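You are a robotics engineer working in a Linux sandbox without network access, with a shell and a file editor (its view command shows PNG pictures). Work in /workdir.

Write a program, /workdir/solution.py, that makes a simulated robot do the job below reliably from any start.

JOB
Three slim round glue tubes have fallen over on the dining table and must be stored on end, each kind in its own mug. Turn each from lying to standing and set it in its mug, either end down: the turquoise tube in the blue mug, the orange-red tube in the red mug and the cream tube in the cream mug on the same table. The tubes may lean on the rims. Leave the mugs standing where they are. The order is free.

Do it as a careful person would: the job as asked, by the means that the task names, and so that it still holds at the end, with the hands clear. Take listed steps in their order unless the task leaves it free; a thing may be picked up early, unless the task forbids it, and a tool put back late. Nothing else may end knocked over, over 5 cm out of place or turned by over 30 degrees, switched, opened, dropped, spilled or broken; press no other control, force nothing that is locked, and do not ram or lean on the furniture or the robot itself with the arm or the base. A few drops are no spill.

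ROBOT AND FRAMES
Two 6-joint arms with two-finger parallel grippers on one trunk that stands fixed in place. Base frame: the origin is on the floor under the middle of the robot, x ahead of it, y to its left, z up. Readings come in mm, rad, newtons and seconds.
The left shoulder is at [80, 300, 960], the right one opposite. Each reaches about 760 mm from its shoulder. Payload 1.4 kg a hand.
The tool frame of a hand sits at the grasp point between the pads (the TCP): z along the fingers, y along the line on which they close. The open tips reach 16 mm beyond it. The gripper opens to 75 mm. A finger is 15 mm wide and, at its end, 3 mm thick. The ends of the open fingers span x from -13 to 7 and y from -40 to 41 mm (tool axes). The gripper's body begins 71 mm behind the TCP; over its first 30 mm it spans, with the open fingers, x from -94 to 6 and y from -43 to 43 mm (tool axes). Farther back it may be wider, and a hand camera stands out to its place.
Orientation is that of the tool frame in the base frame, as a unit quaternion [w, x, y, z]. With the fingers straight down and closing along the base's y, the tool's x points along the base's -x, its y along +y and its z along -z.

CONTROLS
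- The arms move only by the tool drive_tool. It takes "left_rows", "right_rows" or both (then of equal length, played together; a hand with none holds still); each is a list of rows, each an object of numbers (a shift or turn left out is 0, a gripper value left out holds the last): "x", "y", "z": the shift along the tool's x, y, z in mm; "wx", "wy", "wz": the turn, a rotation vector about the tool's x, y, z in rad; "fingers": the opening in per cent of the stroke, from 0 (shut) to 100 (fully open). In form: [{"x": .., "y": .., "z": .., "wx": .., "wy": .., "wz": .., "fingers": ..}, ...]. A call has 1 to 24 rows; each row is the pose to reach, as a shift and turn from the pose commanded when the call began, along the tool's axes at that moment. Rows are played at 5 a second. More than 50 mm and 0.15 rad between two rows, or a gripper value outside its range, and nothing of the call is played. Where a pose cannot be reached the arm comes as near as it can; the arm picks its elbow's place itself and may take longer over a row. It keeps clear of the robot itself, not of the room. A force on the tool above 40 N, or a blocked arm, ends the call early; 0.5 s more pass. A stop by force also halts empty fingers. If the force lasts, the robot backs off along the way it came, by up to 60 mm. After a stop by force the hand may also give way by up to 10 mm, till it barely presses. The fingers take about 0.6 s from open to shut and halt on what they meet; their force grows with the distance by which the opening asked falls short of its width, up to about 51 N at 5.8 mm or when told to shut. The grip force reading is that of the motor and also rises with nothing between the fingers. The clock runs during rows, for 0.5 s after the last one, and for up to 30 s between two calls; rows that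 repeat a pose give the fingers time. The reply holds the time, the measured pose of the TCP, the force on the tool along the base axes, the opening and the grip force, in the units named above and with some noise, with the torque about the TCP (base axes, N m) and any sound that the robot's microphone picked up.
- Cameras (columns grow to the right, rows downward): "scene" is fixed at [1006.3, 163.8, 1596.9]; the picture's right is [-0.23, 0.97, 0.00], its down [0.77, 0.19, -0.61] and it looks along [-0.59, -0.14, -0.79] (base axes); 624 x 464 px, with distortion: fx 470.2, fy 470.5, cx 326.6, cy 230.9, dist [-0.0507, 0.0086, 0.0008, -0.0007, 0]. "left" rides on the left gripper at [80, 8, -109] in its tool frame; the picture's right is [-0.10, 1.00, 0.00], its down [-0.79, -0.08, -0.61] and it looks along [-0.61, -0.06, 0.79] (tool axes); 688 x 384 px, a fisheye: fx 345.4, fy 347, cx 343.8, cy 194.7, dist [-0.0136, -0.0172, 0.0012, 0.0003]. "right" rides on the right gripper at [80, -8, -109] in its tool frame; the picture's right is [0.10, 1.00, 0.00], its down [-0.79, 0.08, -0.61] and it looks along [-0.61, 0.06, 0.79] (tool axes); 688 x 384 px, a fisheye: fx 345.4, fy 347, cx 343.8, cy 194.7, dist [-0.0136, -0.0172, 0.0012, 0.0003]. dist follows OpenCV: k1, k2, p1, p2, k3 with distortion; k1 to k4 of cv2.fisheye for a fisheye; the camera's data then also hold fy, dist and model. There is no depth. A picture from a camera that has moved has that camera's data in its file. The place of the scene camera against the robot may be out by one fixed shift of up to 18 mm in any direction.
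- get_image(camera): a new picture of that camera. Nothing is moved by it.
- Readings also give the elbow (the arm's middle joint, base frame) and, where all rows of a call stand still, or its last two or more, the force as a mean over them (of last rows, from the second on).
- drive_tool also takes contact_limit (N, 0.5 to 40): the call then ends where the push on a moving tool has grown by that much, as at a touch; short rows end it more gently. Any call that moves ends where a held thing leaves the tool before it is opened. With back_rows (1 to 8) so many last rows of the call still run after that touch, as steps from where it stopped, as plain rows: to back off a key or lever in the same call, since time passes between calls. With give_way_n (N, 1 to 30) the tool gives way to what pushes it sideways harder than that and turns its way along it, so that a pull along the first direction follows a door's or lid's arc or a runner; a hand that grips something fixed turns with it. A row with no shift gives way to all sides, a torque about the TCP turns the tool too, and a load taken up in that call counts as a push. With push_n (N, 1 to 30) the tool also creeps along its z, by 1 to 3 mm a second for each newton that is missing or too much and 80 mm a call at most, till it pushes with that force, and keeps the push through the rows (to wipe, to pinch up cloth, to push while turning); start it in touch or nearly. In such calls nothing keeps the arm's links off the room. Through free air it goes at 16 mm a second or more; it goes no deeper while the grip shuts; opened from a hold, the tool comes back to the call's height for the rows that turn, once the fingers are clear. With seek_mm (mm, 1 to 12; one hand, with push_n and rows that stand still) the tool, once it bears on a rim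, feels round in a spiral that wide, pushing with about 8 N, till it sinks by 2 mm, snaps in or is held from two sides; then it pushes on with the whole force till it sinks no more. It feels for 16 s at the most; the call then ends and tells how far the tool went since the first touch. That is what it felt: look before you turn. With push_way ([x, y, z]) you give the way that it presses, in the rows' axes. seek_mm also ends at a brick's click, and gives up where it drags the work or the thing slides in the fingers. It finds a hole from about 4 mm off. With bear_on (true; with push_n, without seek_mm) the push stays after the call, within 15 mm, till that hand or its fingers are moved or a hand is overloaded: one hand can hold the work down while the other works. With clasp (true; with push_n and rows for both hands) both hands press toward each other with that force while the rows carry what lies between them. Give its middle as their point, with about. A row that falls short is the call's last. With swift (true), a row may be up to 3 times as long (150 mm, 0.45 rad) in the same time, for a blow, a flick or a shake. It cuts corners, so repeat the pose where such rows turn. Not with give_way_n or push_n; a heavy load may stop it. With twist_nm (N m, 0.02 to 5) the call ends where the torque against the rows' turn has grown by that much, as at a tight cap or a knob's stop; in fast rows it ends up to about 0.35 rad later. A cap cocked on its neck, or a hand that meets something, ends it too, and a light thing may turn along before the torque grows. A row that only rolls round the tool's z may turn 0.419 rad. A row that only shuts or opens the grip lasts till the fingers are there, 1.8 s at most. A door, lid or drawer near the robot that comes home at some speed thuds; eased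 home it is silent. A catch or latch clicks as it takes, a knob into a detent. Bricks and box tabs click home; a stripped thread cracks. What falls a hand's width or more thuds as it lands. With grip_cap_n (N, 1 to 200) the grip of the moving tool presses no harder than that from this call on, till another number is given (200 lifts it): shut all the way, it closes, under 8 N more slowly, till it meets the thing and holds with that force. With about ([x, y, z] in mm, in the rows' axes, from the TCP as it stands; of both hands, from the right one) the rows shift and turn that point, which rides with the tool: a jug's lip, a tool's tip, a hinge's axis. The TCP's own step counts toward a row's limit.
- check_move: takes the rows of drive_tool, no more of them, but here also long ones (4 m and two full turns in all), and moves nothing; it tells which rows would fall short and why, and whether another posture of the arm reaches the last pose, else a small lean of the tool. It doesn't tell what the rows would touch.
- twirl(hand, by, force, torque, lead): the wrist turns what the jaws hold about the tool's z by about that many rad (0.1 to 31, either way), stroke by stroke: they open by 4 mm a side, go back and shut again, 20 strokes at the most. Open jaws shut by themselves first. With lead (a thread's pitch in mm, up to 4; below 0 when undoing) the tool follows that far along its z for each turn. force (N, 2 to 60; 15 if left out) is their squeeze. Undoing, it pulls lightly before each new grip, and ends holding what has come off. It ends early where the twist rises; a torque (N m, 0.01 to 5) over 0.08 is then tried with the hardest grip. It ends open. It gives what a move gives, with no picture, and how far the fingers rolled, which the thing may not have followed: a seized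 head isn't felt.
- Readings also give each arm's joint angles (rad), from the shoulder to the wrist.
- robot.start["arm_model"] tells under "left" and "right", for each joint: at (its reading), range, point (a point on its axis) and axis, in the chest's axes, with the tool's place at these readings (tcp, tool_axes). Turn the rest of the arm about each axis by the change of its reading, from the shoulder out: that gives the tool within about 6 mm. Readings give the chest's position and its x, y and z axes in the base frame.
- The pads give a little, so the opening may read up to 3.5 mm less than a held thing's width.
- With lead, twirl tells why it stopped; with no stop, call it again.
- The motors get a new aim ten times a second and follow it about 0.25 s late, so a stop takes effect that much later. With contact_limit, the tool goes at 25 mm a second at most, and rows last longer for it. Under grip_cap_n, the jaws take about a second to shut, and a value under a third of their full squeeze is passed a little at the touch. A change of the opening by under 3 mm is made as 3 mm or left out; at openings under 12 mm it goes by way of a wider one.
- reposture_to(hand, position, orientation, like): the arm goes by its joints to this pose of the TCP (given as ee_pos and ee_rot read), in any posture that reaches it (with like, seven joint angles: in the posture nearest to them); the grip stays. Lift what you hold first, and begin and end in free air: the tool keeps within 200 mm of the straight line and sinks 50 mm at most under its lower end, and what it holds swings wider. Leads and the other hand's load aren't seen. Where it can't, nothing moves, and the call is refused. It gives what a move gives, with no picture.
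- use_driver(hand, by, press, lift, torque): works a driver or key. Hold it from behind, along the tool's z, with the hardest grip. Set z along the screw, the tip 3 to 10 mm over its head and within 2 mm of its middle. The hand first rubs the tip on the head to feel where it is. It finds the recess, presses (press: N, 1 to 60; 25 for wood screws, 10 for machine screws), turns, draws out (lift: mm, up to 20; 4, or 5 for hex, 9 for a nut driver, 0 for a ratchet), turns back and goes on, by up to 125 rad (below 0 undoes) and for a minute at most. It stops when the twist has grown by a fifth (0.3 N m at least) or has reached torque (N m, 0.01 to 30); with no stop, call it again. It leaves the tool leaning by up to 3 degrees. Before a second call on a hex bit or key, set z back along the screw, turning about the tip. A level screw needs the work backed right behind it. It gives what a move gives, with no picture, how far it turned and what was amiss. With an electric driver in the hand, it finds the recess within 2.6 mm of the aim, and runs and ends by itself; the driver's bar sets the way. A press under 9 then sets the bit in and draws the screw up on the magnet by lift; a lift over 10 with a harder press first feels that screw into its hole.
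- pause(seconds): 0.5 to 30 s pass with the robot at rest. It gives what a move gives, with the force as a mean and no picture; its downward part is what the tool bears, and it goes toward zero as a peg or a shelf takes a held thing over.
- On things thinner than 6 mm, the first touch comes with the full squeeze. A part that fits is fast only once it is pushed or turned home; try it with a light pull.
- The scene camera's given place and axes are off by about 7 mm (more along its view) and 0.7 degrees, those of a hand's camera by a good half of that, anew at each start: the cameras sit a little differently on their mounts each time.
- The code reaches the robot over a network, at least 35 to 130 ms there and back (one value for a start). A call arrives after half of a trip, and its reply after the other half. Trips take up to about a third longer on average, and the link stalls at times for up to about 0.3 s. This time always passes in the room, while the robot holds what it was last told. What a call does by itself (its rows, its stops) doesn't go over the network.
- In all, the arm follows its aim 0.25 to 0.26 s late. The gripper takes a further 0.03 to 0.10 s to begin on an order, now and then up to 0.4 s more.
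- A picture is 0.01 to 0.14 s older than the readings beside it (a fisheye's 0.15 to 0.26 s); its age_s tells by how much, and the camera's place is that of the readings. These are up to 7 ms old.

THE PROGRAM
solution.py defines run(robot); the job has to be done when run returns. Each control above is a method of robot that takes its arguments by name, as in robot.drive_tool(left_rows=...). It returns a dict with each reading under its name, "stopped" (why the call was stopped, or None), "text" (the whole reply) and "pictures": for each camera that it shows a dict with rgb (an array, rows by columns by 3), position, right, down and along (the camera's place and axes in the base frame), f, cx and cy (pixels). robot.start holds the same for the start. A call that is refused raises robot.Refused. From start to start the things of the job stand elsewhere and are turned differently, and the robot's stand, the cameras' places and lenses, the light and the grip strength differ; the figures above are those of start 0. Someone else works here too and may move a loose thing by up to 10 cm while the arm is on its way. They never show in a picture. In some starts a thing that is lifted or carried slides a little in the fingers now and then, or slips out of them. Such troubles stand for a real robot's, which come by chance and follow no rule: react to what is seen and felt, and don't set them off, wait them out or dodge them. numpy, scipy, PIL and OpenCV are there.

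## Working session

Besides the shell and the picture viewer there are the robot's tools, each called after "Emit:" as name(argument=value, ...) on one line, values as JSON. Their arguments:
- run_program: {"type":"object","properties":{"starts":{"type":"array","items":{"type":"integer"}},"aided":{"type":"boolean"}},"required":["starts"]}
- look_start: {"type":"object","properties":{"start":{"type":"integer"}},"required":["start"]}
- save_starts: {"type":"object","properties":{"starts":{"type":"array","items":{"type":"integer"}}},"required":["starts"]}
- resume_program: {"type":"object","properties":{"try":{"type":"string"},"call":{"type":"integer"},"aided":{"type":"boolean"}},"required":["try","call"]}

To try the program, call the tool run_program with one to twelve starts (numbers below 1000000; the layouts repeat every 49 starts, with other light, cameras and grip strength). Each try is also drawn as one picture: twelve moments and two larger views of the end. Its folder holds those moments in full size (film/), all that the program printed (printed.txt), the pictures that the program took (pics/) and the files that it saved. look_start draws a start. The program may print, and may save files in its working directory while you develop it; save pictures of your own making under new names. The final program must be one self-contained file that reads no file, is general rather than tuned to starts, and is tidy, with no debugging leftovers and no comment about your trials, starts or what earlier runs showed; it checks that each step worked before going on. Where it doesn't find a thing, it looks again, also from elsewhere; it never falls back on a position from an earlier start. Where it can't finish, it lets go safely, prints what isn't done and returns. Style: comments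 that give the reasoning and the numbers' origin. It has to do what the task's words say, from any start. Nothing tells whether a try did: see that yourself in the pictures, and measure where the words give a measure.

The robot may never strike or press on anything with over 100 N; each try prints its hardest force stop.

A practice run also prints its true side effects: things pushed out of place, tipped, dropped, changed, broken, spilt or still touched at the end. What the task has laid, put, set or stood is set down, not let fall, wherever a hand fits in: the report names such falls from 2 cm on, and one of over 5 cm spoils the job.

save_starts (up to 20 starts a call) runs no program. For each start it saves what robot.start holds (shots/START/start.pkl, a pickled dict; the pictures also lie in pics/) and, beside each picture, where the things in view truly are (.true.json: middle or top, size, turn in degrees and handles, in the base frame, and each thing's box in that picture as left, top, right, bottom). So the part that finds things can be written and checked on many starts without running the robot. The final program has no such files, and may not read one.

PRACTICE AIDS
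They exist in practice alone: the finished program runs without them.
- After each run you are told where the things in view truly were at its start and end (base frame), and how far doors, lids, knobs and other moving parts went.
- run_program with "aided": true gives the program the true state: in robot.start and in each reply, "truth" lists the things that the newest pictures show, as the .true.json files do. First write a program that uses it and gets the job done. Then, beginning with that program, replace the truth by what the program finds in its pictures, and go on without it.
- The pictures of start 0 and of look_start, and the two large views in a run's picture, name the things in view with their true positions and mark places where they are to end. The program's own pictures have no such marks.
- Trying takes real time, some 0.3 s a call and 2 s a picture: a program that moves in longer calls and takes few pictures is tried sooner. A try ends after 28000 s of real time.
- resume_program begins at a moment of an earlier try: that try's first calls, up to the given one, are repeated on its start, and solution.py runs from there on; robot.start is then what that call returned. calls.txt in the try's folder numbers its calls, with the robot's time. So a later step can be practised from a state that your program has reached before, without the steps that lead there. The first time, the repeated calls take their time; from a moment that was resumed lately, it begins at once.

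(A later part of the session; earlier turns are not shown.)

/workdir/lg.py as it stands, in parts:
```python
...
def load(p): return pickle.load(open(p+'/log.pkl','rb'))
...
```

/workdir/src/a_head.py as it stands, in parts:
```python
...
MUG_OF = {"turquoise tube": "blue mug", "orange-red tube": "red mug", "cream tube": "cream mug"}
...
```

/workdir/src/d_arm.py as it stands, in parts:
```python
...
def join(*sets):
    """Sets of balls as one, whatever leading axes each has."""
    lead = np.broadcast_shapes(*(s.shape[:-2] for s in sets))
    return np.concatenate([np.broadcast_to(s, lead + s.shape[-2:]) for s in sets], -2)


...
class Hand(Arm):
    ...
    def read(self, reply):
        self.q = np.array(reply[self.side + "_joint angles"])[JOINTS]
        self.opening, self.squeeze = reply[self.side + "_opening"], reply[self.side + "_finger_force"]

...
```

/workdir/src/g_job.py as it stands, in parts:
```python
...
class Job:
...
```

```bash
cd /workdir && cat > replay.py <<'E'
import pickle,glob,cv2,os
for f in ('a_head','b_cam','c_find','d_arm','e_plan','f_eyes','g_job'): exec(open(f'/workdir/src/{f}.py').read())
np.set_printoptions(precision=1,suppress=True,linewidth=200)
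TN = list(MUG_OF); MN = list(MUG_OF.values())
class Fake:
    def __init__(s,run):
        s.run=run; s.D=pickle.load(open(run+'/log.pkl','rb')); s.start=dict(s.D['start'])
        s.start['pictures']={c:dict(p,rgb=s.rgb(0,c)) for c,p in s.D['start_pics'].items()}
    def rgb(s,n,c): return cv2.imread(f'{s.run}/pics/{n:03d}_{c}.png')[...,::-1]
    def pause(s,**k): return s.e['reply']
    def get_image(s,camera):
        n,p=s.e['pics'][camera]; return {'pictures':{camera:dict(p,rgb=s.rgb(n,camera))}}
def restore(job,r,e):
    r.e=e
    for h,(o,k,l) in zip(job.hands,e['before']): h.offset,h.skew,h.load=o.copy(),Rotation.from_matrix(k).as_matrix(),l; h.read(e['reply'])
    job.mugs,job.tubes,job.released=dict(e['mugs']),dict(e['tubes']),set(e['released'])
    return [h for h in job.hands if h.side in e['hands']]
E
cat > t_v.py <<'E'
from replay import *
for run in sorted(glob.glob('runs/010_*')):
    r=Fake(run); job=Job(r); prev=None; out=[]
    for e in r.D['log']:
        restore(job,r,e)
        if e['tag'][-1]=='sight_load' and prev!='sight_load':
            h=[h for h in job.hands if h.load][0]; p,R=h.pose; c,u=e['true'][e['name']]
            d=c-p-R@h.load[0]
            out.append(f"{e['n']} {h.side[0]} err{d.round()} off{h.offset.round()} tilt{np.degrees(np.arccos(abs(u[2]))):.0f}")
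        prev=e['tag'][-1]
    print(run[9:],' | '.join(out))
E
python t_v.py
```

```text
start13 45 r err[-13. -11.  19.] off[-2. 14.  0.] tilt3 | 126 l err[-2. -6. -4.] off[2. 8. 0.] tilt4
start14 68 r err[5. 6. 0.] off[-7. -4.  0.] tilt10 | 123 r err[-10.  -1.   7.] off[ 5. -0.  0.] tilt2 | 176 r err[-10.  -4.   3.] off[5. 1. 0.] tilt1
start18 28 r err[ 12.   3. -18.] off[-6. -4.  0.] tilt1 | 83 l err[ -5. -11.  -7.] off[ 5. 11.  0.] tilt3 | 133 l err[ -4. -11.  -3.] off[ 4. 10.  0.] tilt2
start2 96 r err[  2.   0. -15.] off[0. 1. 0.] tilt7 | 168 r err[ 15.   8. -11.] off[ 0. -7.  0.] tilt9 | 223 r err[  5.   3. -16.] off[ 3. -8.  0.] tilt2
start21 65 r err[-3.  7. -8.] off[ -2. -11.   0.] tilt3 | 119 r err[-6.  0.  3.] off[ 5. -6.  0.] tilt1 | 166 l err[-5.  3.  1.] off[-2. -2.  0.] tilt1
start33 81 l err[ 23.  -7. -33.] off[-8.  8.  0.] tilt4 | 138 l err[ 25. -17. -32.] off[-4. 15.  0.] tilt12 | 195 r err[-6.  2. -6.] off[ 6. -1.  0.] tilt2
start34 88 r err[  3.   3. -24.] off[ 3. -8.  0.] tilt6 | 134 r err[ 19.   5. -32.] off[ -9. -10.   0.] tilt2 | 213 l err[-5. -1. 14.] off[0. 3. 0.] tilt4
start46 64 r err[-8.  0.  6.] off[ 6. -3.  0.] tilt1 | 118 r err[-8.  1.  3.] off[ 5. -3.  0.] tilt1 | 171 l err[-13.  -3.  -7.] off[10.  7.  0.] tilt4
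start47 68 r err[-14.   1.  10.] off[ 5. -2.  0.] tilt9 | 148 r err[-13.  -2.  15.] off[4. 3. 0.] tilt4 | 201 l err[-7.  4.  5.] off[ 4. -4.  0.] tilt1
start6 68 r err[ -6.  13. -17.] off[ -3. -16.   0.] tilt6 | 122 r err[ -1.   1. -11.] off[ 3. -6.  0.] tilt0 | 168 l err[-9.  8.  8.] off[ 3. -6.  0.] tilt2
```

```bash
cd /workdir && ls && wc -l src/* && cat src/a_head.py src/b_cam.py src/c_find.py
```

```text
assist.py
build.sh
cal.pkl
cam.py
dbg.py
e1.py
e2.py
explib.py
feas.py
kin.py
lg.py
montage.py
mv.py
pics
replay.py
runs
shots
solution.py
src
start0
t_cal.py
t_col.py
t_find.py
t_plan.py
t_reg.py
t_shape.py
t_v.py
v
viz.py
   71 src/a_head.py
  204 src/b_cam.py
  146 src/c_find.py
  253 src/d_arm.py
  128 src/e_plan.py
   65 src/f_eyes.py
  195 src/g_job.py
 1062 total
import copy
import itertools

import cv2
import numpy as np
from scipy.optimize import least_squares
from scipy.spatial import Delaunay
from scipy.spatial.transform import Rotation

MUG_OF = {"turquoise tube": "blue mug", "orange-red tube": "red mug", "cream tube": "cream mug"}

# Sizes of the things, in mm.
TABLE = 760.0
TUBE_LENGTH, TUBE_RADIUS = 150.0, 14.0
MUG_RADIUS, MUG_BORE, MUG_HANDLE = 39.0, 35.0, 78.0
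RIM, MUG_FLOOR = TABLE + 94.0, TABLE + 9.0
UP = np.array([0.0, 0.0, 1.0])


class Trouble(Exception):
    """A step did not work; the hands are cleared and the table is looked at afresh."""


def norm(v):
    return np.sqrt(np.einsum("...i,...i", v, v))


def unit(v):
    return v / (norm(v)[..., None] + 1e-12)


def rotate(matrix, v):
    return np.einsum("...ij,...j->...i", matrix, v)


def turn(vector):
    """Rotation matrices of rotation vectors."""
    angle = norm(vector)[..., None, None] + 1e-12
    cross = np.cross(np.eye(3), vector[..., None, :]) / angle
    return np.eye(3) + np.sin(angle) * cross + (1 - np.cos(angle)) * cross @ cross


def turn_between(a, b):
    """Rotation vector, in base axes, that takes the frame a to the frame b."""
    return Rotation.from_matrix(b @ a.T).as_rotvec()


def heading(angle):
    return np.stack([np.cos(angle), np.sin(angle), np.zeros_like(angle)], -1)


def frame(x, y):
    """Axes with this x, and with their y as near to the given one as can be."""
    z = unit(np.cross(x, y))
    return np.stack(np.broadcast_arrays(x, np.cross(z, x), z), -1)


def climb(score, start, spread, rounds=7, size=150):
    """The best parameters near the start, and their score: draws at random, then about the best draws."""
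    draw = np.random.default_rng(0)
    best = middle = np.array(start, float)
    cover = np.diag(np.square(spread))
    for _ in range(rounds):
        steps = draw.standard_normal((size, len(best))) @ np.linalg.cholesky(cover).T
        tries = np.vstack([best, middle, middle + steps])
        values = score(tries)
        order = np.argsort(-values)
        best, value, good = tries[order[0]], values[order[0]], tries[order[:size // 8]]
        cover = 0.15 * cover + 0.85 * (good - middle).T @ (good - middle) / len(good)
        middle = good.mean(0)
    return best, value


def sample(image, pixels):
    """Values of an image at an array of pixel places; zero outside of it."""
    flat = pixels.reshape(-1, 2).astype(np.float32)
    padded = np.pad(flat, ((0, -len(flat) % 256), (0, 0))).reshape(-1, 256, 2)
    values = cv2.remap(image, padded, None, cv2.INTER_LINEAR).reshape(-1, *image.shape[2:])
    return values[:len(flat)].reshape(pixels.shape[:-1] + image.shape[2:])


def blur(image, sigma):
    return cv2.GaussianBlur(image, (0, 0), sigma)


class View:
    """A picture with the lens and the place of the camera that took it."""

    def __init__(self, picture):
        self.rgb = np.asarray(picture["rgb"], np.float32)
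        self.place = np.array(picture["position"], float)
        axes = np.column_stack([picture["right"], picture["down"], picture["along"]])
        self.axes = Rotation.from_matrix(axes).as_matrix()
        self.focal = np.array([picture["f"], picture.get("fy", picture["f"])])
        self.centre = np.array([picture["cx"], picture["cy"]])
        self.dist = np.array(picture.get("dist", np.zeros(5)), float)
        self.fisheye = picture.get("model") == "fisheye"
        self.pivot = self.place
        # How far each pixel sees before the robot is in the way. A fisheye is dark
        # beyond about 1 rad from its axis.
        self.depth = np.full(self.rgb.shape[:2], 5000, np.float32)
        if self.fisheye:
            rows, columns = np.indices(self.depth.shape)
            self.depth[np.hypot(columns - self.centre[0], rows - self.centre[1]) > 0.96 * self.focal[0]] = 0

    def moved(self, change):
        """The same picture with its camera shifted and turned about the pivot."""
        other, spin = copy.copy(self), turn(change[3:])
        other.pivot = self.pivot + change[:3]
        other.place = other.pivot + spin @ (self.place - self.pivot)
        other.axes = spin @ self.axes
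        return other

    def project(self, points):
        x, y, z = np.moveaxis(((points - self.place) @ self.axes).astype(np.float32), -1, 0)
        k = self.dist.astype(np.float32)
        if self.fisheye:
            r = np.hypot(x, y) + 1e-6
            t = np.minimum(np.arctan2(r, z), 1.4)
            s = t * t
            scale = t * (1 + s * (k[0] + s * (k[1] + s * (k[2] + s * k[3])))) / r
            u, v = x * scale, y * scale
        else:
            z = np.maximum(z, 0.5 * np.hypot(x, y) + 1e-6)
            x, y = x / z, y / z
            s = x * x + y * y
            scale = 1 + s * (k[0] + s * (k[1] + s * k[4]))
            u = x * scale + 2 * k[2] * x * y + k[3] * (s + 2 * x * x)
            v = y * scale + 2 * k[3] * x * y + k[2] * (s + 2 * y * y)
        return np.stack([u * self.focal[0] + self.centre[0], v * self.focal[1] + self.centre[1]], -1)

    def on_table(self, rays):
        way = rays @ self.axes.T
        return self.place + way * ((TABLE - self.place[2]) / np.minimum(way[:, 2:], -0.05))

    def sees(self, points, pixels=None):
        pixels = self.project(points) if pixels is None else pixels
        return sample(self.depth, pixels) > norm(points - self.place)

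    def hide_balls(self, centres, radii):
        ranges = norm(centres - self.place)
        ahead = (centres - self.place) @ self.axes[:, 2] > 0.3 * ranges
        cover = np.full_like(self.depth, 5000)
        for i in np.argsort(-ranges):
            if ahead[i]:
                size = 1.1 * self.focal[0] * radii[i] / ranges[i]
                cv2.circle(cover, self.project(centres[i]).astype(int).tolist(), int(size), float(ranges[i]), -1)
        self.depth = np.minimum(self.depth, cover)

    def hide_solid(self, corners):
        """Hides the convex solid with these corners; its edges bend in a fisheye."""
        share = np.linspace(0, 1, 6)[:, None, None, None]
        pixels = self.project(corners[:, None] * share + corners[None] * (1 - share))
        cv2.fillConvexPoly(self.depth, cv2.convexHull(pixels.reshape(-1, 2).astype(np.int32)), 0)

    def develop(self, white):
        """Works out the colours, against the cloth's white, and the edges."""
        self.white = white
        log = np.log(blur(self.rgb, 0.7) / white + 0.06).astype(np.float32)
        # Brightness, red against green, green against blue: as logarithms, the last
        # two stay the same in light and shade.
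        self.colour = np.dstack([log.mean(-1), log[..., 0] - log[..., 1], log[..., 1] - log[..., 2]])
        weighted = self.colour * np.float32([1.0, 1.0, 1.5])
        dx, dy = (cv2.Sobel(weighted, -1, *order, scale=1 / 8) for order in ((1, 0), (0, 1)))
        xx, yy, xy = (dx * dx).sum(-1), (dy * dy).sum(-1), (dx * dy).sum(-1)
        # Each edge as the doubled angle of its gradient, with a length near 1 on its crest
        # however faint it is; 0.015 a pixel is about the grain.
        strongest = cv2.dilate(xx + yy, np.ones((3, 3))) + 0.015 ** 2
        self.edges = np.dstack([xx - yy, 2 * xy]) / strongest[..., None]

    def outline(self, points, tangents, edges):
        """From -1 to 1: how well an edge runs along each tangent; and whether it is in sight."""
        pixels = self.project(points)
        dx, dy = np.moveaxis(self.project(points + tangents) - pixels, -1, 0)
        found = sample(edges, pixels)
        fit = (found[..., 0] * (dy * dy - dx * dx) - found[..., 1] * 2 * dx * dy) / (dx * dx + dy * dy + 1e-9)
        return fit, self.sees(points, pixels)

    def tint(self, points, likeness):
        pixels = self.project(points)
        return sample(likeness, pixels), self.sees(points, pixels)


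MAP_STEP = 2.0
MAP = np.stack(np.meshgrid(np.arange(150, 950, MAP_STEP), np.arange(-450, 500, MAP_STEP),
                           [TABLE], indexing="ij"), -1)[:, :, 0]


def cloth_white(view):
    """The white of the cloth: of all on the table, it is the brightest in blue."""
    spots = MAP[::3, ::3]
    values = sample(blur(view.rgb, 0.7), view.project(spots))[view.sees(spots)]
    values = values[values.max(1) < 252]
    low, high = np.percentile(values[:, 2], [85, 97])
    return np.median(values[(values[:, 2] >= low) & (values[:, 2] <= high)], 0)


def carried_white(scene, view):
    """The same white in another picture, from the part of the table that both show."""
    spots = MAP[::4, ::4].reshape(-1, 3)
    spots = spots[scene.sees(spots) & view.sees(spots) & (unit(view.place - spots)[:, 2] > 0.4)]
    if len(spots) < 100:
        return np.percentile(view.rgb[view.depth > 0].mean(-1), 90) * np.ones(3)
    theirs, ours = (sample(blur(v.rgb, 2), v.project(spots)) + 1 for v in (scene, view))
    bright = theirs[:, 1] > np.median(theirs[:, 1])
    return scene.white * np.median(ours[bright] / theirs[bright], 0)


def pattern_map(view):
    """The table top as seen from above, in contrasts that don't depend on the light."""
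    pixels = view.project(MAP)
    flat = blur(sample(np.log(blur(view.rgb, 1.0 if view.fisheye else 0.3) + 12), pixels), 0.7)
    seen = view.sees(MAP, pixels) & (unit(view.place - MAP)[..., 2] > 0.35)
    return flat - cv2.blur(flat, (19, 19)), seen


def peak(three):
    """Where the parabola through three values has its top, from the middle one."""
    return 0.5 * (three[2] - three[0]) / max(2 * three[1] - three[0] - three[2], 1e-6)


def match_pattern(scene, scene_map, view, reach):
    """Rays of both cameras to the same spots of the cloth, or None."""
    (ours, ours_seen), (theirs, theirs_seen) = pattern_map(view), scene_map
    half, reach = 13, int(reach / MAP_STEP)
    box = np.ones((2 * half + 1, 2 * half + 1), np.uint8)
    usable = cv2.erode(ours_seen.astype(np.uint8), box, borderValue=0) & theirs_seen
    usable &= cv2.blur((ours ** 2).sum(-1), box.shape) > 0.08 ** 2
    theirs = np.pad(theirs, ((reach, reach), (reach, reach), (0, 0)))
    spots = np.argwhere(usable[::10, ::10]) * 10
    pairs = []
    for i, j in spots[::len(spots) // 200 + 1]:
        patch = ours[i - half:i + half + 1, j - half:j + half + 1]
        window = theirs[i - half:i + half + 2 * reach + 1, j - half:j + half + 2 * reach + 1]
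        fit = cv2.matchTemplate(window, patch, cv2.TM_CCOEFF_NORMED)
        a, b = np.unravel_index(fit.argmax(), fit.shape)
        if fit[a, b] > 0.55 and 0 < min(a, b) and max(a, b) < 2 * reach:
            shift = [a - reach + peak(fit[a - 1:a + 2, b]), b - reach + peak(fit[a, b - 1:b + 2]), 0]
            pairs.append([MAP[i, j], MAP[i, j] + MAP_STEP * np.array(shift)])
    if len(pairs) < 15:
        return None
    # Two maps of one plane differ by a homography; what stands on the table drops out.
    pairs = np.array(pairs)
    _, good = cv2.findHomography(pairs[:, 0, :2], pairs[:, 1, :2], cv2.RANSAC, 3.0)
    if good is None or good.sum() < 15:
        return None
    pairs = pairs[good[:, 0] > 0]
    return unit(pairs[:, 0] - view.place) @ view.axes, unit(pairs[:, 1] - scene.place) @ scene.axes


SCENE_DOUBT = np.array([12, 12, 12, 0.01, 0.01, 0.01])
HAND_DOUBT = np.array([5, 5, 5, 0.05, 0.05, 0.05])


def align(scene, views, scene_too=False, reaches=(60, 12)):
    """Changes of pose (scene first) with which all views show the cloth in the same place."""
    doubt = np.concatenate([SCENE_DOUBT * (1 if scene_too else 1e-4)] + [HAND_DOUBT] * len(views))
    change = np.zeros(len(doubt))

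    def posed(x):
        return [v.moved(c) for v, c in zip([scene] + views, (x * doubt).reshape(-1, 6))]

    def misfit(x):
        top, *rest = posed(x)
        gaps = [(v.on_table(m[0]) - top.on_table(m[1]))[:, :2].ravel() / 2.0
                for v, m in zip(rest, matches) if m]
        return np.concatenate(gaps + [x])

    for reach in reaches:
        top, *rest = posed(change)
        scene_map = pattern_map(top) if scene_too else scene.pattern
        matches = [match_pattern(top, scene_map, v, reach) for v in rest]
        change = least_squares(misfit, change, max_nfev=12).x
    scene_change, *changes = (change * doubt).reshape(-1, 6)
    return scene_change, [c if m else None for c, m in zip(changes, matches)]


def near(value, middle, width):
    return np.exp(-0.5 * ((value - middle) / width) ** 2)


def above(value, low, high):
    return np.clip((value - low) / (high - low), 0, 1)


def likeness(view, what):
    """From 0 to 1 for each pixel: how much it has the colour of the named thing."""
    light, red, yellow = np.moveaxis(view.colour, -1, 0)
    if what == "turquoise tube":
        return above(-red, 0.2, 0.45) * near(yellow, 0.0, 0.2)
    if what == "orange-red tube":
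        return above(red, 0.35, 0.6) * near(yellow, 0.22, 0.2) * above(light, -1.6, -1.1)
    if what == "cream tube":
        return near(red, 0.02, 0.05) * near(yellow, 0.06, 0.09) * above(light, -1.1, -0.5)
    if what == "blue mug":
        return above(-yellow, 0.04, 0.16) * above(-red, -0.2, -0.05)
    if what == "red mug":
        return above(red, 0.18, 0.45)
    if what == "cream mug":
        return near(red, 0.05, 0.07) * near(yellow, 0.14, 0.14) * above(light, -1.2, -0.6)
    return near(red, 0.05, 0.06) * near(yellow, 0.12, 0.1) * above(light, -1.9, -1.4)


def average(value, seen):
    """Mean over the last axis of what is in sight; it fades when under half of it is."""
    return (value * seen).sum(-1) / np.maximum(seen.sum(-1), 0.5 * seen.shape[-1])


class Evidence:
    """What one picture says for a thing of one kind at any number of poses."""

    def __init__(self, view, what):
        self.view, self.what = view, what
        self.sharp = (view.edges, likeness(view, what).astype(np.float32))
        self.soft = (1.5 * blur(view.edges, 2.0 if view.fisheye else 1.2), blur(self.sharp[1], 1.0))
        if what.endswith("mug"):
            self.lining = likeness(view, "lining").astype(np.float32)

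    def tube_parts(self, centre, axis, soft=False):
        view, (edges, colour) = self.view, self.soft if soft else self.sharp
        centre, axis = centre[:, None], axis[:, None]
        side = unit(np.cross(axis, centre - view.place))
        front = np.cross(axis, side)
        line = centre + np.linspace(-66, 66, 6 if soft else 14)[:, None] * axis
        flanks = [view.outline(line + s * TUBE_RADIUS * side, axis, edges) for s in (1, -1)]
        arc = np.array([-0.5, 0.5] if soft else [-0.9, -0.45, 0, 0.45, 0.9])[:, None]
        ends = []
        for s in (1, -1):
            # The outline is the near half of an end that faces away, else the far half.
            # The ends are rounded off by about 1 mm.
            end = centre + s * (TUBE_LENGTH / 2 - 0.5) * axis
            out = -front * np.sign(((view.place - end) * s * axis).sum(-1, keepdims=True))
            ends.append(view.outline(end + (TUBE_RADIUS - 1) * (np.cos(arc) * out + np.sin(arc) * side),
                                     np.cos(arc) * side - np.sin(arc) * out, edges))
        inner = np.concatenate([line + s * TUBE_RADIUS * side for s in (0.45, -0.45)], 1)
        outer = np.concatenate([line + s * TUBE_RADIUS * side for s in (1.6, -1.6)], 1)
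        inside, seen = view.tint(inner, colour)
        crossing, _ = view.outline(line, axis, edges)
        return dict(flanks=np.array([average(*f) for f in flanks]), ends=np.array([average(*e) for e in ends]),
                    inside=average(inside, seen), outside=average(*view.tint(outer, colour)),
                    crossing=np.maximum(-crossing, 0).mean(-1), seen=seen.mean(-1),
                    ends_seen=np.array([e[1].mean(-1) for e in ends]))

    def tube(self, centre, axis, soft=False):
        p = self.tube_parts(centre, axis, soft)
        outline = 0.4 * p["flanks"].mean(0) + 0.25 * p["flanks"].min(0) + 0.35 * p["ends"].mean(0)
        if self.what == "cream tube":
            return outline * p["inside"] + 0.2 * (p["inside"] - 1) - p["crossing"]
        return 0.6 * outline * p["inside"] + 0.4 * (p["inside"] - p["outside"])

    def mug(self, middle, soft=False):
        view, (edges, colour) = self.view, self.soft if soft else self.sharp
        rim = np.column_stack([middle[:, :2], np.full(len(middle), RIM)])[:, None]
        towards = view.place - rim
        facing = np.arctan2(towards[..., 1], towards[..., 0])
        round_ = np.linspace(0, 2 * np.pi, 12 if soft else 32, endpoint=False)
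        out, along = heading(round_), heading(round_ + np.pi / 2)
        bore = average(*view.outline(rim + MUG_BORE * out, along, edges))
        lip = average(*view.outline(rim + MUG_RADIUS * out, along, edges))
        lining = average(*view.tint(rim + 24 * out[::2], self.lining))
        drop = np.linspace(15, 70, 3 if soft else 6)[:, None] * UP
        spread = np.arccos(np.minimum(MUG_RADIUS / norm(towards[..., :2]), 1))
        walls = np.concatenate([rim + MUG_RADIUS * heading(facing + s * spread) - drop for s in (1, -1)], 1)
        wall = average(*view.outline(walls, UP, edges))
        faces = np.concatenate([rim + MUG_RADIUS * heading(facing + s * spread) - drop[:-1]
                                for s in (-0.6, 0, 0.6)], 1)
        glaze = average(*view.tint(faces, colour))
        return (0.45 * bore + 0.3 * lip + 0.25 * wall) * (0.4 + 0.6 * lining) * np.minimum(0.2 + 1.4 * glaze, 1)


def peaks(poses, values, count, apart):
    """The best few poses that lie apart from each other."""
    found = []
    while len(found) < count and len(poses):
        found.append(poses[values.argmax()])
        far = norm(poses[:, :2] - found[-1][:2]) > apart
        poses, values = poses[far], values[far]
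    return found


def grid(step, height, about=None, reach=None):
    spots = MAP[::int(step / MAP_STEP), ::int(step / MAP_STEP)].reshape(-1, 3) + (height - TABLE) * UP
    return spots if about is None else spots[norm(spots[:, :2] - about[:2]) < reach]


def lying(poses):
    """Middles and axes of tubes that lie on the table at (x, y, heading)."""
    return poses * [1, 1, 0] + (TABLE + TUBE_RADIUS) * UP, heading(poses[..., 2])


def search_lying(view, what, about=None, reach=None):
    """Likely (score, pose) of a lying tube, best first."""
    clue = Evidence(view, what)
    spots = grid(6, TABLE + TUBE_RADIUS, about, reach)
    spots = spots[np.multiply(*view.tint(spots, clue.soft[1])) > 0.35]
    angles = np.arange(0, np.pi, np.pi / 30)
    poses = np.column_stack([np.repeat(spots[:, :2], len(angles), 0), np.tile(angles, len(spots))])
    # A cheap sieve first: the colour and both flanks at three places along the tube.
    centre, axis = lying(poses)
    line = centre[:, None] + np.array([-55, 0, 55])[:, None] * axis[:, None]
    keep = average(*view.tint(line, clue.soft[1])) > 0.4
    poses, line, axis = poses[keep], line[keep], axis[keep, None]
    side = TUBE_RADIUS * unit(np.cross(axis, line[:, :1] - view.place))
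    flanks = np.minimum(*(average(*view.outline(line + s * side, axis, clue.soft[0])) for s in (1, -1)))
    poses = poses[np.argsort(-flanks)[:4000]]
    if not len(poses):
        return []
    found = [climb(lambda p: clue.tube(*lying(p)), pose, [4, 4, 0.04])[::-1]
             for pose in peaks(poses, clue.tube(*lying(poses), soft=True), 4, 25)]
    return sorted(found, key=lambda f: -f[0])


def search_mug(view, what, about=None, reach=None):
    """Likely (score, middle) of a mug, best first."""
    clue = Evidence(view, what)
    spots = grid(4, RIM, about, reach)
    spots = spots[view.sees(spots)][:, :2]
    if not len(spots):
        return []
    found = [climb(clue.mug, spot, [2.5, 2.5], 4, 60)[::-1] for spot in peaks(spots, clue.mug(spots, soft=True), 4, 25)]
    return sorted(found, key=lambda f: -f[0])
```

```bash
cd /workdir && cat src/d_arm.py
```

```text
JOINTS = [0, 1, 3, 4, 5, 6]  # The third of the seven readings belongs to no joint.
OPEN = 75.0
# The shelf that carries the arms.
SHELF = np.array(list(itertools.product((-82.0, 164.0), (-434.0, 434.0), (794.0, 856.0))))
# The hand as balls (x, y, z, radius; tool frame): motor, rail, the camera's rod and the camera.
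HAND_BALLS = np.array([[-43, 0, z, 34] for z in (-190, -155, -120)]
                      + [[x, y, -85, 22] for x in (-76, -44, -12) for y in (-28, 28)]
                      + [[x, 0, -121, 12] for x in (10, 32, 54)] + [[86, 0, -119, 24]], float)
# One finger, from its tip to its broad root; y counts from its inner face.
FINGER_BALLS = np.array([[-3, 0, 7, 10], [-6, 2, -10, 12], [-10, 7, -30, 16], [-10, 12, -55, 19],
                         [-42, 10, -52, 17], [-74, 12, -65, 19]], float)


def tube_balls(tube):
    centre, way = tube
    line = centre[..., None, :] + np.linspace(-61, 61, 7)[:, None] * way[..., None, :]
    return np.concatenate([line, np.full_like(line[..., :1], TUBE_RADIUS)], -1)


def join(*sets):
    """Sets of balls as one, whatever leading axes each has."""
    lead = np.broadcast_shapes(*(s.shape[:-2] for s in sets))
    return np.concatenate([np.broadcast_to(s, lead + s.shape[-2:]) for s in sets], -2)


class Room:
    """What an arm must keep clear of: the shelf, upright posts (x, y, radius, top) and balls."""

    def __init__(self, posts, balls=()):
        self.posts, self.balls = posts, balls

    def gap(self, balls, floor=0.0):
        x, y, z, radius = np.moveaxis(balls.astype(np.float32), -1, 0)
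        gap = np.minimum(z - floor, np.maximum(x - SHELF[-1, 0], z - SHELF[-1, 2]))
        for px, py, width, top in np.float32(self.posts):
            beside, over = np.sqrt((x - px) ** 2 + (y - py) ** 2) - width, z - top
            gap = np.minimum(gap, np.where((beside > 0) & (over > 0), np.sqrt(beside ** 2 + over ** 2),
                                           np.maximum(beside, over)))
        for bx, by, bz, size in np.float32(self.balls):
            gap = np.minimum(gap, np.sqrt((x - bx) ** 2 + (y - by) ** 2 + (z - bz) ** 2) - size)
        return (gap - radius).min(-1)


class Arm:
    """The geometry of one arm, for any number of postures at once."""

    def __init__(self, start, side):
        model, chest = start["arm_model"][side], np.array(start["chest position"])
        self.at, self.range, self.hinges, points = (np.array(model[key], float)[JOINTS]
                                                    for key in ("at", "range", "axis", "point"))
        self.hinges, self.points = unit(self.hinges), points + chest
        self.tcp = np.array(model["tcp"]) + chest
        self.tool = Rotation.from_matrix(np.transpose(model["tool_axes"])).as_matrix()
        # How the tool truly lies against its readings, as last seen: a shift in the base frame
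        # and a turn in its own. Every pose worked out here is the true one.
        self.offset, self.skew = np.zeros(3), np.eye(3)
        # The elbow stays short of straight: there the arm may flip it to the other side.
        upper, fore = unit(np.diff(self.points[1:4], axis=0))
        self.range[2, 0] = self.at[2] - np.arccos(upper @ fore) + 0.15

    def posed(self, q):
        """Place and axes of the tool, and a point on and the direction of each joint's axis."""
        spin, shift, points, hinges = np.eye(3), np.zeros(3), [], []
        for i, (point, hinge) in enumerate(zip(self.points, self.hinges)):
            own = turn((q[..., i] - self.at[i])[..., None] * hinge)
            shift, spin = shift + rotate(spin, point - own @ point), spin @ own
            points.append(spin @ point + shift)
            hinges.append(spin @ hinge)
        place = spin @ self.tcp + shift + self.offset
        return place, spin @ self.tool @ self.skew, np.stack(points, -2), np.stack(hinges, -2)

    def ease(self, q):
        """How far the joints are from their limits, as about the mm by which the tool could still go."""
        return (np.minimum(q - self.range[:, 0], self.range[:, 1] - q) * [150, 150, 40, 150, 150, 150]).min(-1)

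    def solve(self, place, axes):
        """Postures for these poses of the tool, and their ease; it is negative for one out of reach."""
        q = np.tile(self.at, np.broadcast_shapes(place.shape[:-1], axes.shape[:-2]) + (1,))
        lever = 200.0  # mm that a rad counts for.
        for _ in range(20):
            at, own, points, hinges = self.posed(q)
            error = np.concatenate([place - at, lever / 2 * np.cross(own, axes, axis=-2).sum(-1)], -1)
            rates = np.concatenate([np.cross(hinges, at[..., None, :] - points), lever * hinges], -1)
            step = np.linalg.solve(rates @ rates.swapaxes(-1, -2) + 100 * np.eye(6), rates @ error[..., None])[..., 0]
            step /= np.maximum(np.abs(step).max(-1, keepdims=True) / 0.5, 1)
            q = np.clip(q + step, self.range[:, 0], self.range[:, 1])
        miss = norm(place - at) + lever * norm(norm(axes - own))
        return q, np.where(miss < 2, self.ease(q), -miss)

    def raised(self, q, height):
        """The posture turned up at the shoulder alone, which is always in reach, to about this height of the TCP."""
        place, _, points, hinges = self.posed(q)
        rate = np.cross(hinges[..., 1, :], place - points[..., 1, :])[..., 2]
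        return q + ((height - place[..., 2]) / rate)[..., None] * np.eye(6)[1]

    def balls(self, q, opening, load=None):
        """The arm, its hand and the tube in it (centre and direction in the tool frame) as balls."""
        place, axes, points, _ = self.posed(q)
        finger = FINGER_BALLS + [0, opening / 2, 0, 0]
        local = join(HAND_BALLS, finger, finger * [1, -1, 1, 1], tube_balls(load) if load else np.zeros((0, 4)))
        centres = place[..., None, :] + local[..., :3] @ axes.swapaxes(-1, -2)
        hand = np.concatenate([centres, np.broadcast_to(local[..., 3:], centres[..., :1].shape)], -1)
        limbs = [points[..., i, :] + share * (points[..., i + 1, :] - points[..., i, :])
                 for i in (1, 2) for share in (0.2, 0.4, 0.6, 0.8, 1.0)] + [points[..., 4, :]]
        limbs = np.stack(limbs, -2)
        return join(hand, np.concatenate([limbs, np.full_like(limbs[..., :1], 45.0)], -1))


ROW_MM, ROW_RAD = 25.0, 0.09  # An easy pace, well within what a row may have.
TRAVEL_GAP = 30.0  # On a long way the soft arm strays by up to 12 mm, and its readings err too.


class Hand(Arm):
    """An arm as it stands, and its moves.

    The soft arm rests some way off its command. So each call's rows are steps from the
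    measured pose: the sag is then much the same at both ends and drops out.
    """

    def __init__(self, robot, side):
        super().__init__(robot.start, side)
        self.robot, self.side, self.load = robot, side, None
        self.read(robot.start)
        camera, (place, axes) = View(robot.start["pictures"][side]), self.pose
        self.mount = (camera.place - place) @ axes, axes.T @ camera.axes

    def read(self, reply):
        self.q = np.array(reply[self.side + "_joint angles"])[JOINTS]
        self.opening, self.squeeze = reply[self.side + "_opening"], reply[self.side + "_finger_force"]

    @property
    def pose(self):
        return self.posed(self.q)[:2]

    def correct(self, change):
        """Takes in a shift and a turn about the TCP by which the tool is seen to be off."""
        self.offset, self.skew = self.offset + change[:3], self.skew @ turn(change[3:] @ self.pose[1])

    def body(self):
        return self.balls(self.q, self.opening, self.load)

    def holds(self):
        """A held tube reads its own width, less the pads' give, and takes the squeeze."""
        return abs(self.opening - 2 * TUBE_RADIUS + 1) < 5 and self.squeeze > 5

    def drive(self, rows, **options):
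        try:
            reply = self.robot.drive_tool(**{self.side + "_rows": rows}, **options)
        except self.robot.Refused as refusal:
            raise Trouble(f"a move of the {self.side} hand was refused: {refusal}")
        self.read(reply)
        if self.load and not self.holds():
            self.load = None
            raise Trouble(f"the tube has left the {self.side} hand")
        if reply["stopped"]:
            raise Trouble(f"the {self.side} hand was stopped: {reply['stopped']}")

    def follow(self, places, axes):
        """Moves the tool through close-set poses, the first of which is about where it is."""
        spins = Rotation.from_matrix(axes)
        steps = np.maximum(norm(np.diff(places, axis=0)) / ROW_MM, (spins[1:] * spins[:-1].inv()).magnitude() / ROW_RAD)
        way = np.concatenate([[0], np.cumsum(steps)])
        chosen = np.searchsorted(way, np.linspace(0, way[-1], int(way[-1]) + 2)[1:] - 1e-9)
        last = 0
        for part in np.array_split(chosen, len(chosen) // 14 + 1):
            place, own = self.pose
            behind = places[last] - place
            if norm(behind) > 40:
                raise Trouble(f"the {self.side} hand does not follow")
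            shifts = places[part] - place - np.linspace(1, 0, len(part) + 1)[1:, None] * behind
            read, last = own @ self.skew.T, part[-1]
            rows = np.hstack([shifts @ read, turn_between(own, axes[part]) @ read])
            self.drive([dict(zip(("x", "y", "z", "wx", "wy", "wz"), row)) for row in rows.tolist()])

    def slide(self, place, axes=None):
        """Moves the tool in a straight line, and tells by how much it fell short."""
        start, own = self.pose
        share = np.linspace(0, 1, 100)[:, None]
        spin = np.zeros(3) if axes is None else turn_between(own, axes)
        self.follow(start + share * (place - start), turn(share * spin) @ own)
        return place - self.pose[0]

    def settle(self, place, axes=None):
        """Makes up, in free air, what friction has held back."""
        for _ in range(2):
            if norm(place - self.pose[0]) > 2.5:
                self.slide(place, axes)

    def travel(self, goal, room):
        """Goes to a posture by the joints, on a way that bows out as far as the room asks."""
        def ways(bows, count=21):
            share = np.linspace(0, 1, count)[:, None]
            return self.q + share * (goal - self.q) + np.sin(np.pi * share) * bows[..., None, :]

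        def gaps(q):
            return room.gap(self.balls(q, self.opening, self.load), RIM)

        def score(bows):
            q = ways(bows)
            tight = np.maximum(wanted - gaps(q), 0)
            strained = np.maximum(np.minimum(self.ease(ways(np.zeros(6))), 25) - self.ease(q), 0)
            return -(tight ** 2 + 4 * strained ** 2).mean(-1) - 10 * (bows ** 2).sum(-1)

        bow = np.zeros(6)
        direct = gaps(ways(bow))
        # Near an end that is itself tight, no more room can be asked than it has.
        length = norm(goal - self.q) * np.linspace(0, 300, len(direct))
        wanted = np.minimum(np.minimum(direct[0] + length / 2, direct[-1] + length[::-1] / 2), TRAVEL_GAP)
        if (direct < wanted - 3).any():
            bow, _ = climb(score, bow, [0.2] * 6, 10, 80)
            if (gaps(ways(bow)) < np.minimum(wanted - 5, 10)).any():
                raise Trouble(f"the {self.side} hand has no clear way")
        self.follow(*self.posed(ways(bow, 300))[:2])
        if norm(self.posed(goal)[0] - self.pose[0]) > 40:
            raise Trouble(f"the {self.side} hand did not get where it was sent")

    def touch_down(self, place, axes, beyond):
        """Lowers the tool till it is borne up, at about this place or at most so far beyond it.

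        The arm gives about 2 mm to a newton, so a touch shows as steps that it doesn't make.
        But friction too swallows up to 25 mm when the joints turn about: the higher up the
        tool stands still, the more of such steps it takes to be believed.
        """
        height, missed = self.pose[0][2] - place[2], 0.0
        while height > -beyond and missed < np.clip(3 + 1.5 * height, 3, 32):
            step = np.clip(0.6 * height, 5, 25)
            short = -self.slide(place + (height - step) * UP, axes)[2]
            height, missed = height - step + short, missed + short if short > 0.5 * step else 0.0
        if height > 14:
            raise Trouble(f"something is in the way of the {self.side} hand")

    def rise(self):
        """Brings the hand and its load over the rims: straight up as far as it reaches, then from the shoulder."""
        body = self.body()
        lack = RIM + 20 - (body[:, 2] - body[:, 3]).min()
        if lack > 10:
            place, axes = self.pose
            # What lies close in front of the shelf is drawn away from it on the way up.
            away = np.clip(SHELF[-1, 0] + 30 - (body[:, 0] - body[:, 3])[body[:, 2] < RIM].min(initial=999), 0, 25)
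            places = place + np.linspace(0, 1, 12)[:, None] * [away, 0, lack]
            ease = self.solve(places, axes)[1]
            last = max(np.flatnonzero((ease > 12) | (places[:, 2] < place[2] + 45)))
            self.slide(places[last])
            if last < len(places) - 1:
                self.swing(self.raised(self.q, place[2] + lack))

    def swing(self, goal):
        self.follow(*self.posed(np.linspace(self.q, goal, 200))[:2])

    def fingers(self, share, **options):
        self.drive([{"fingers": share}] * 6, **options)
```

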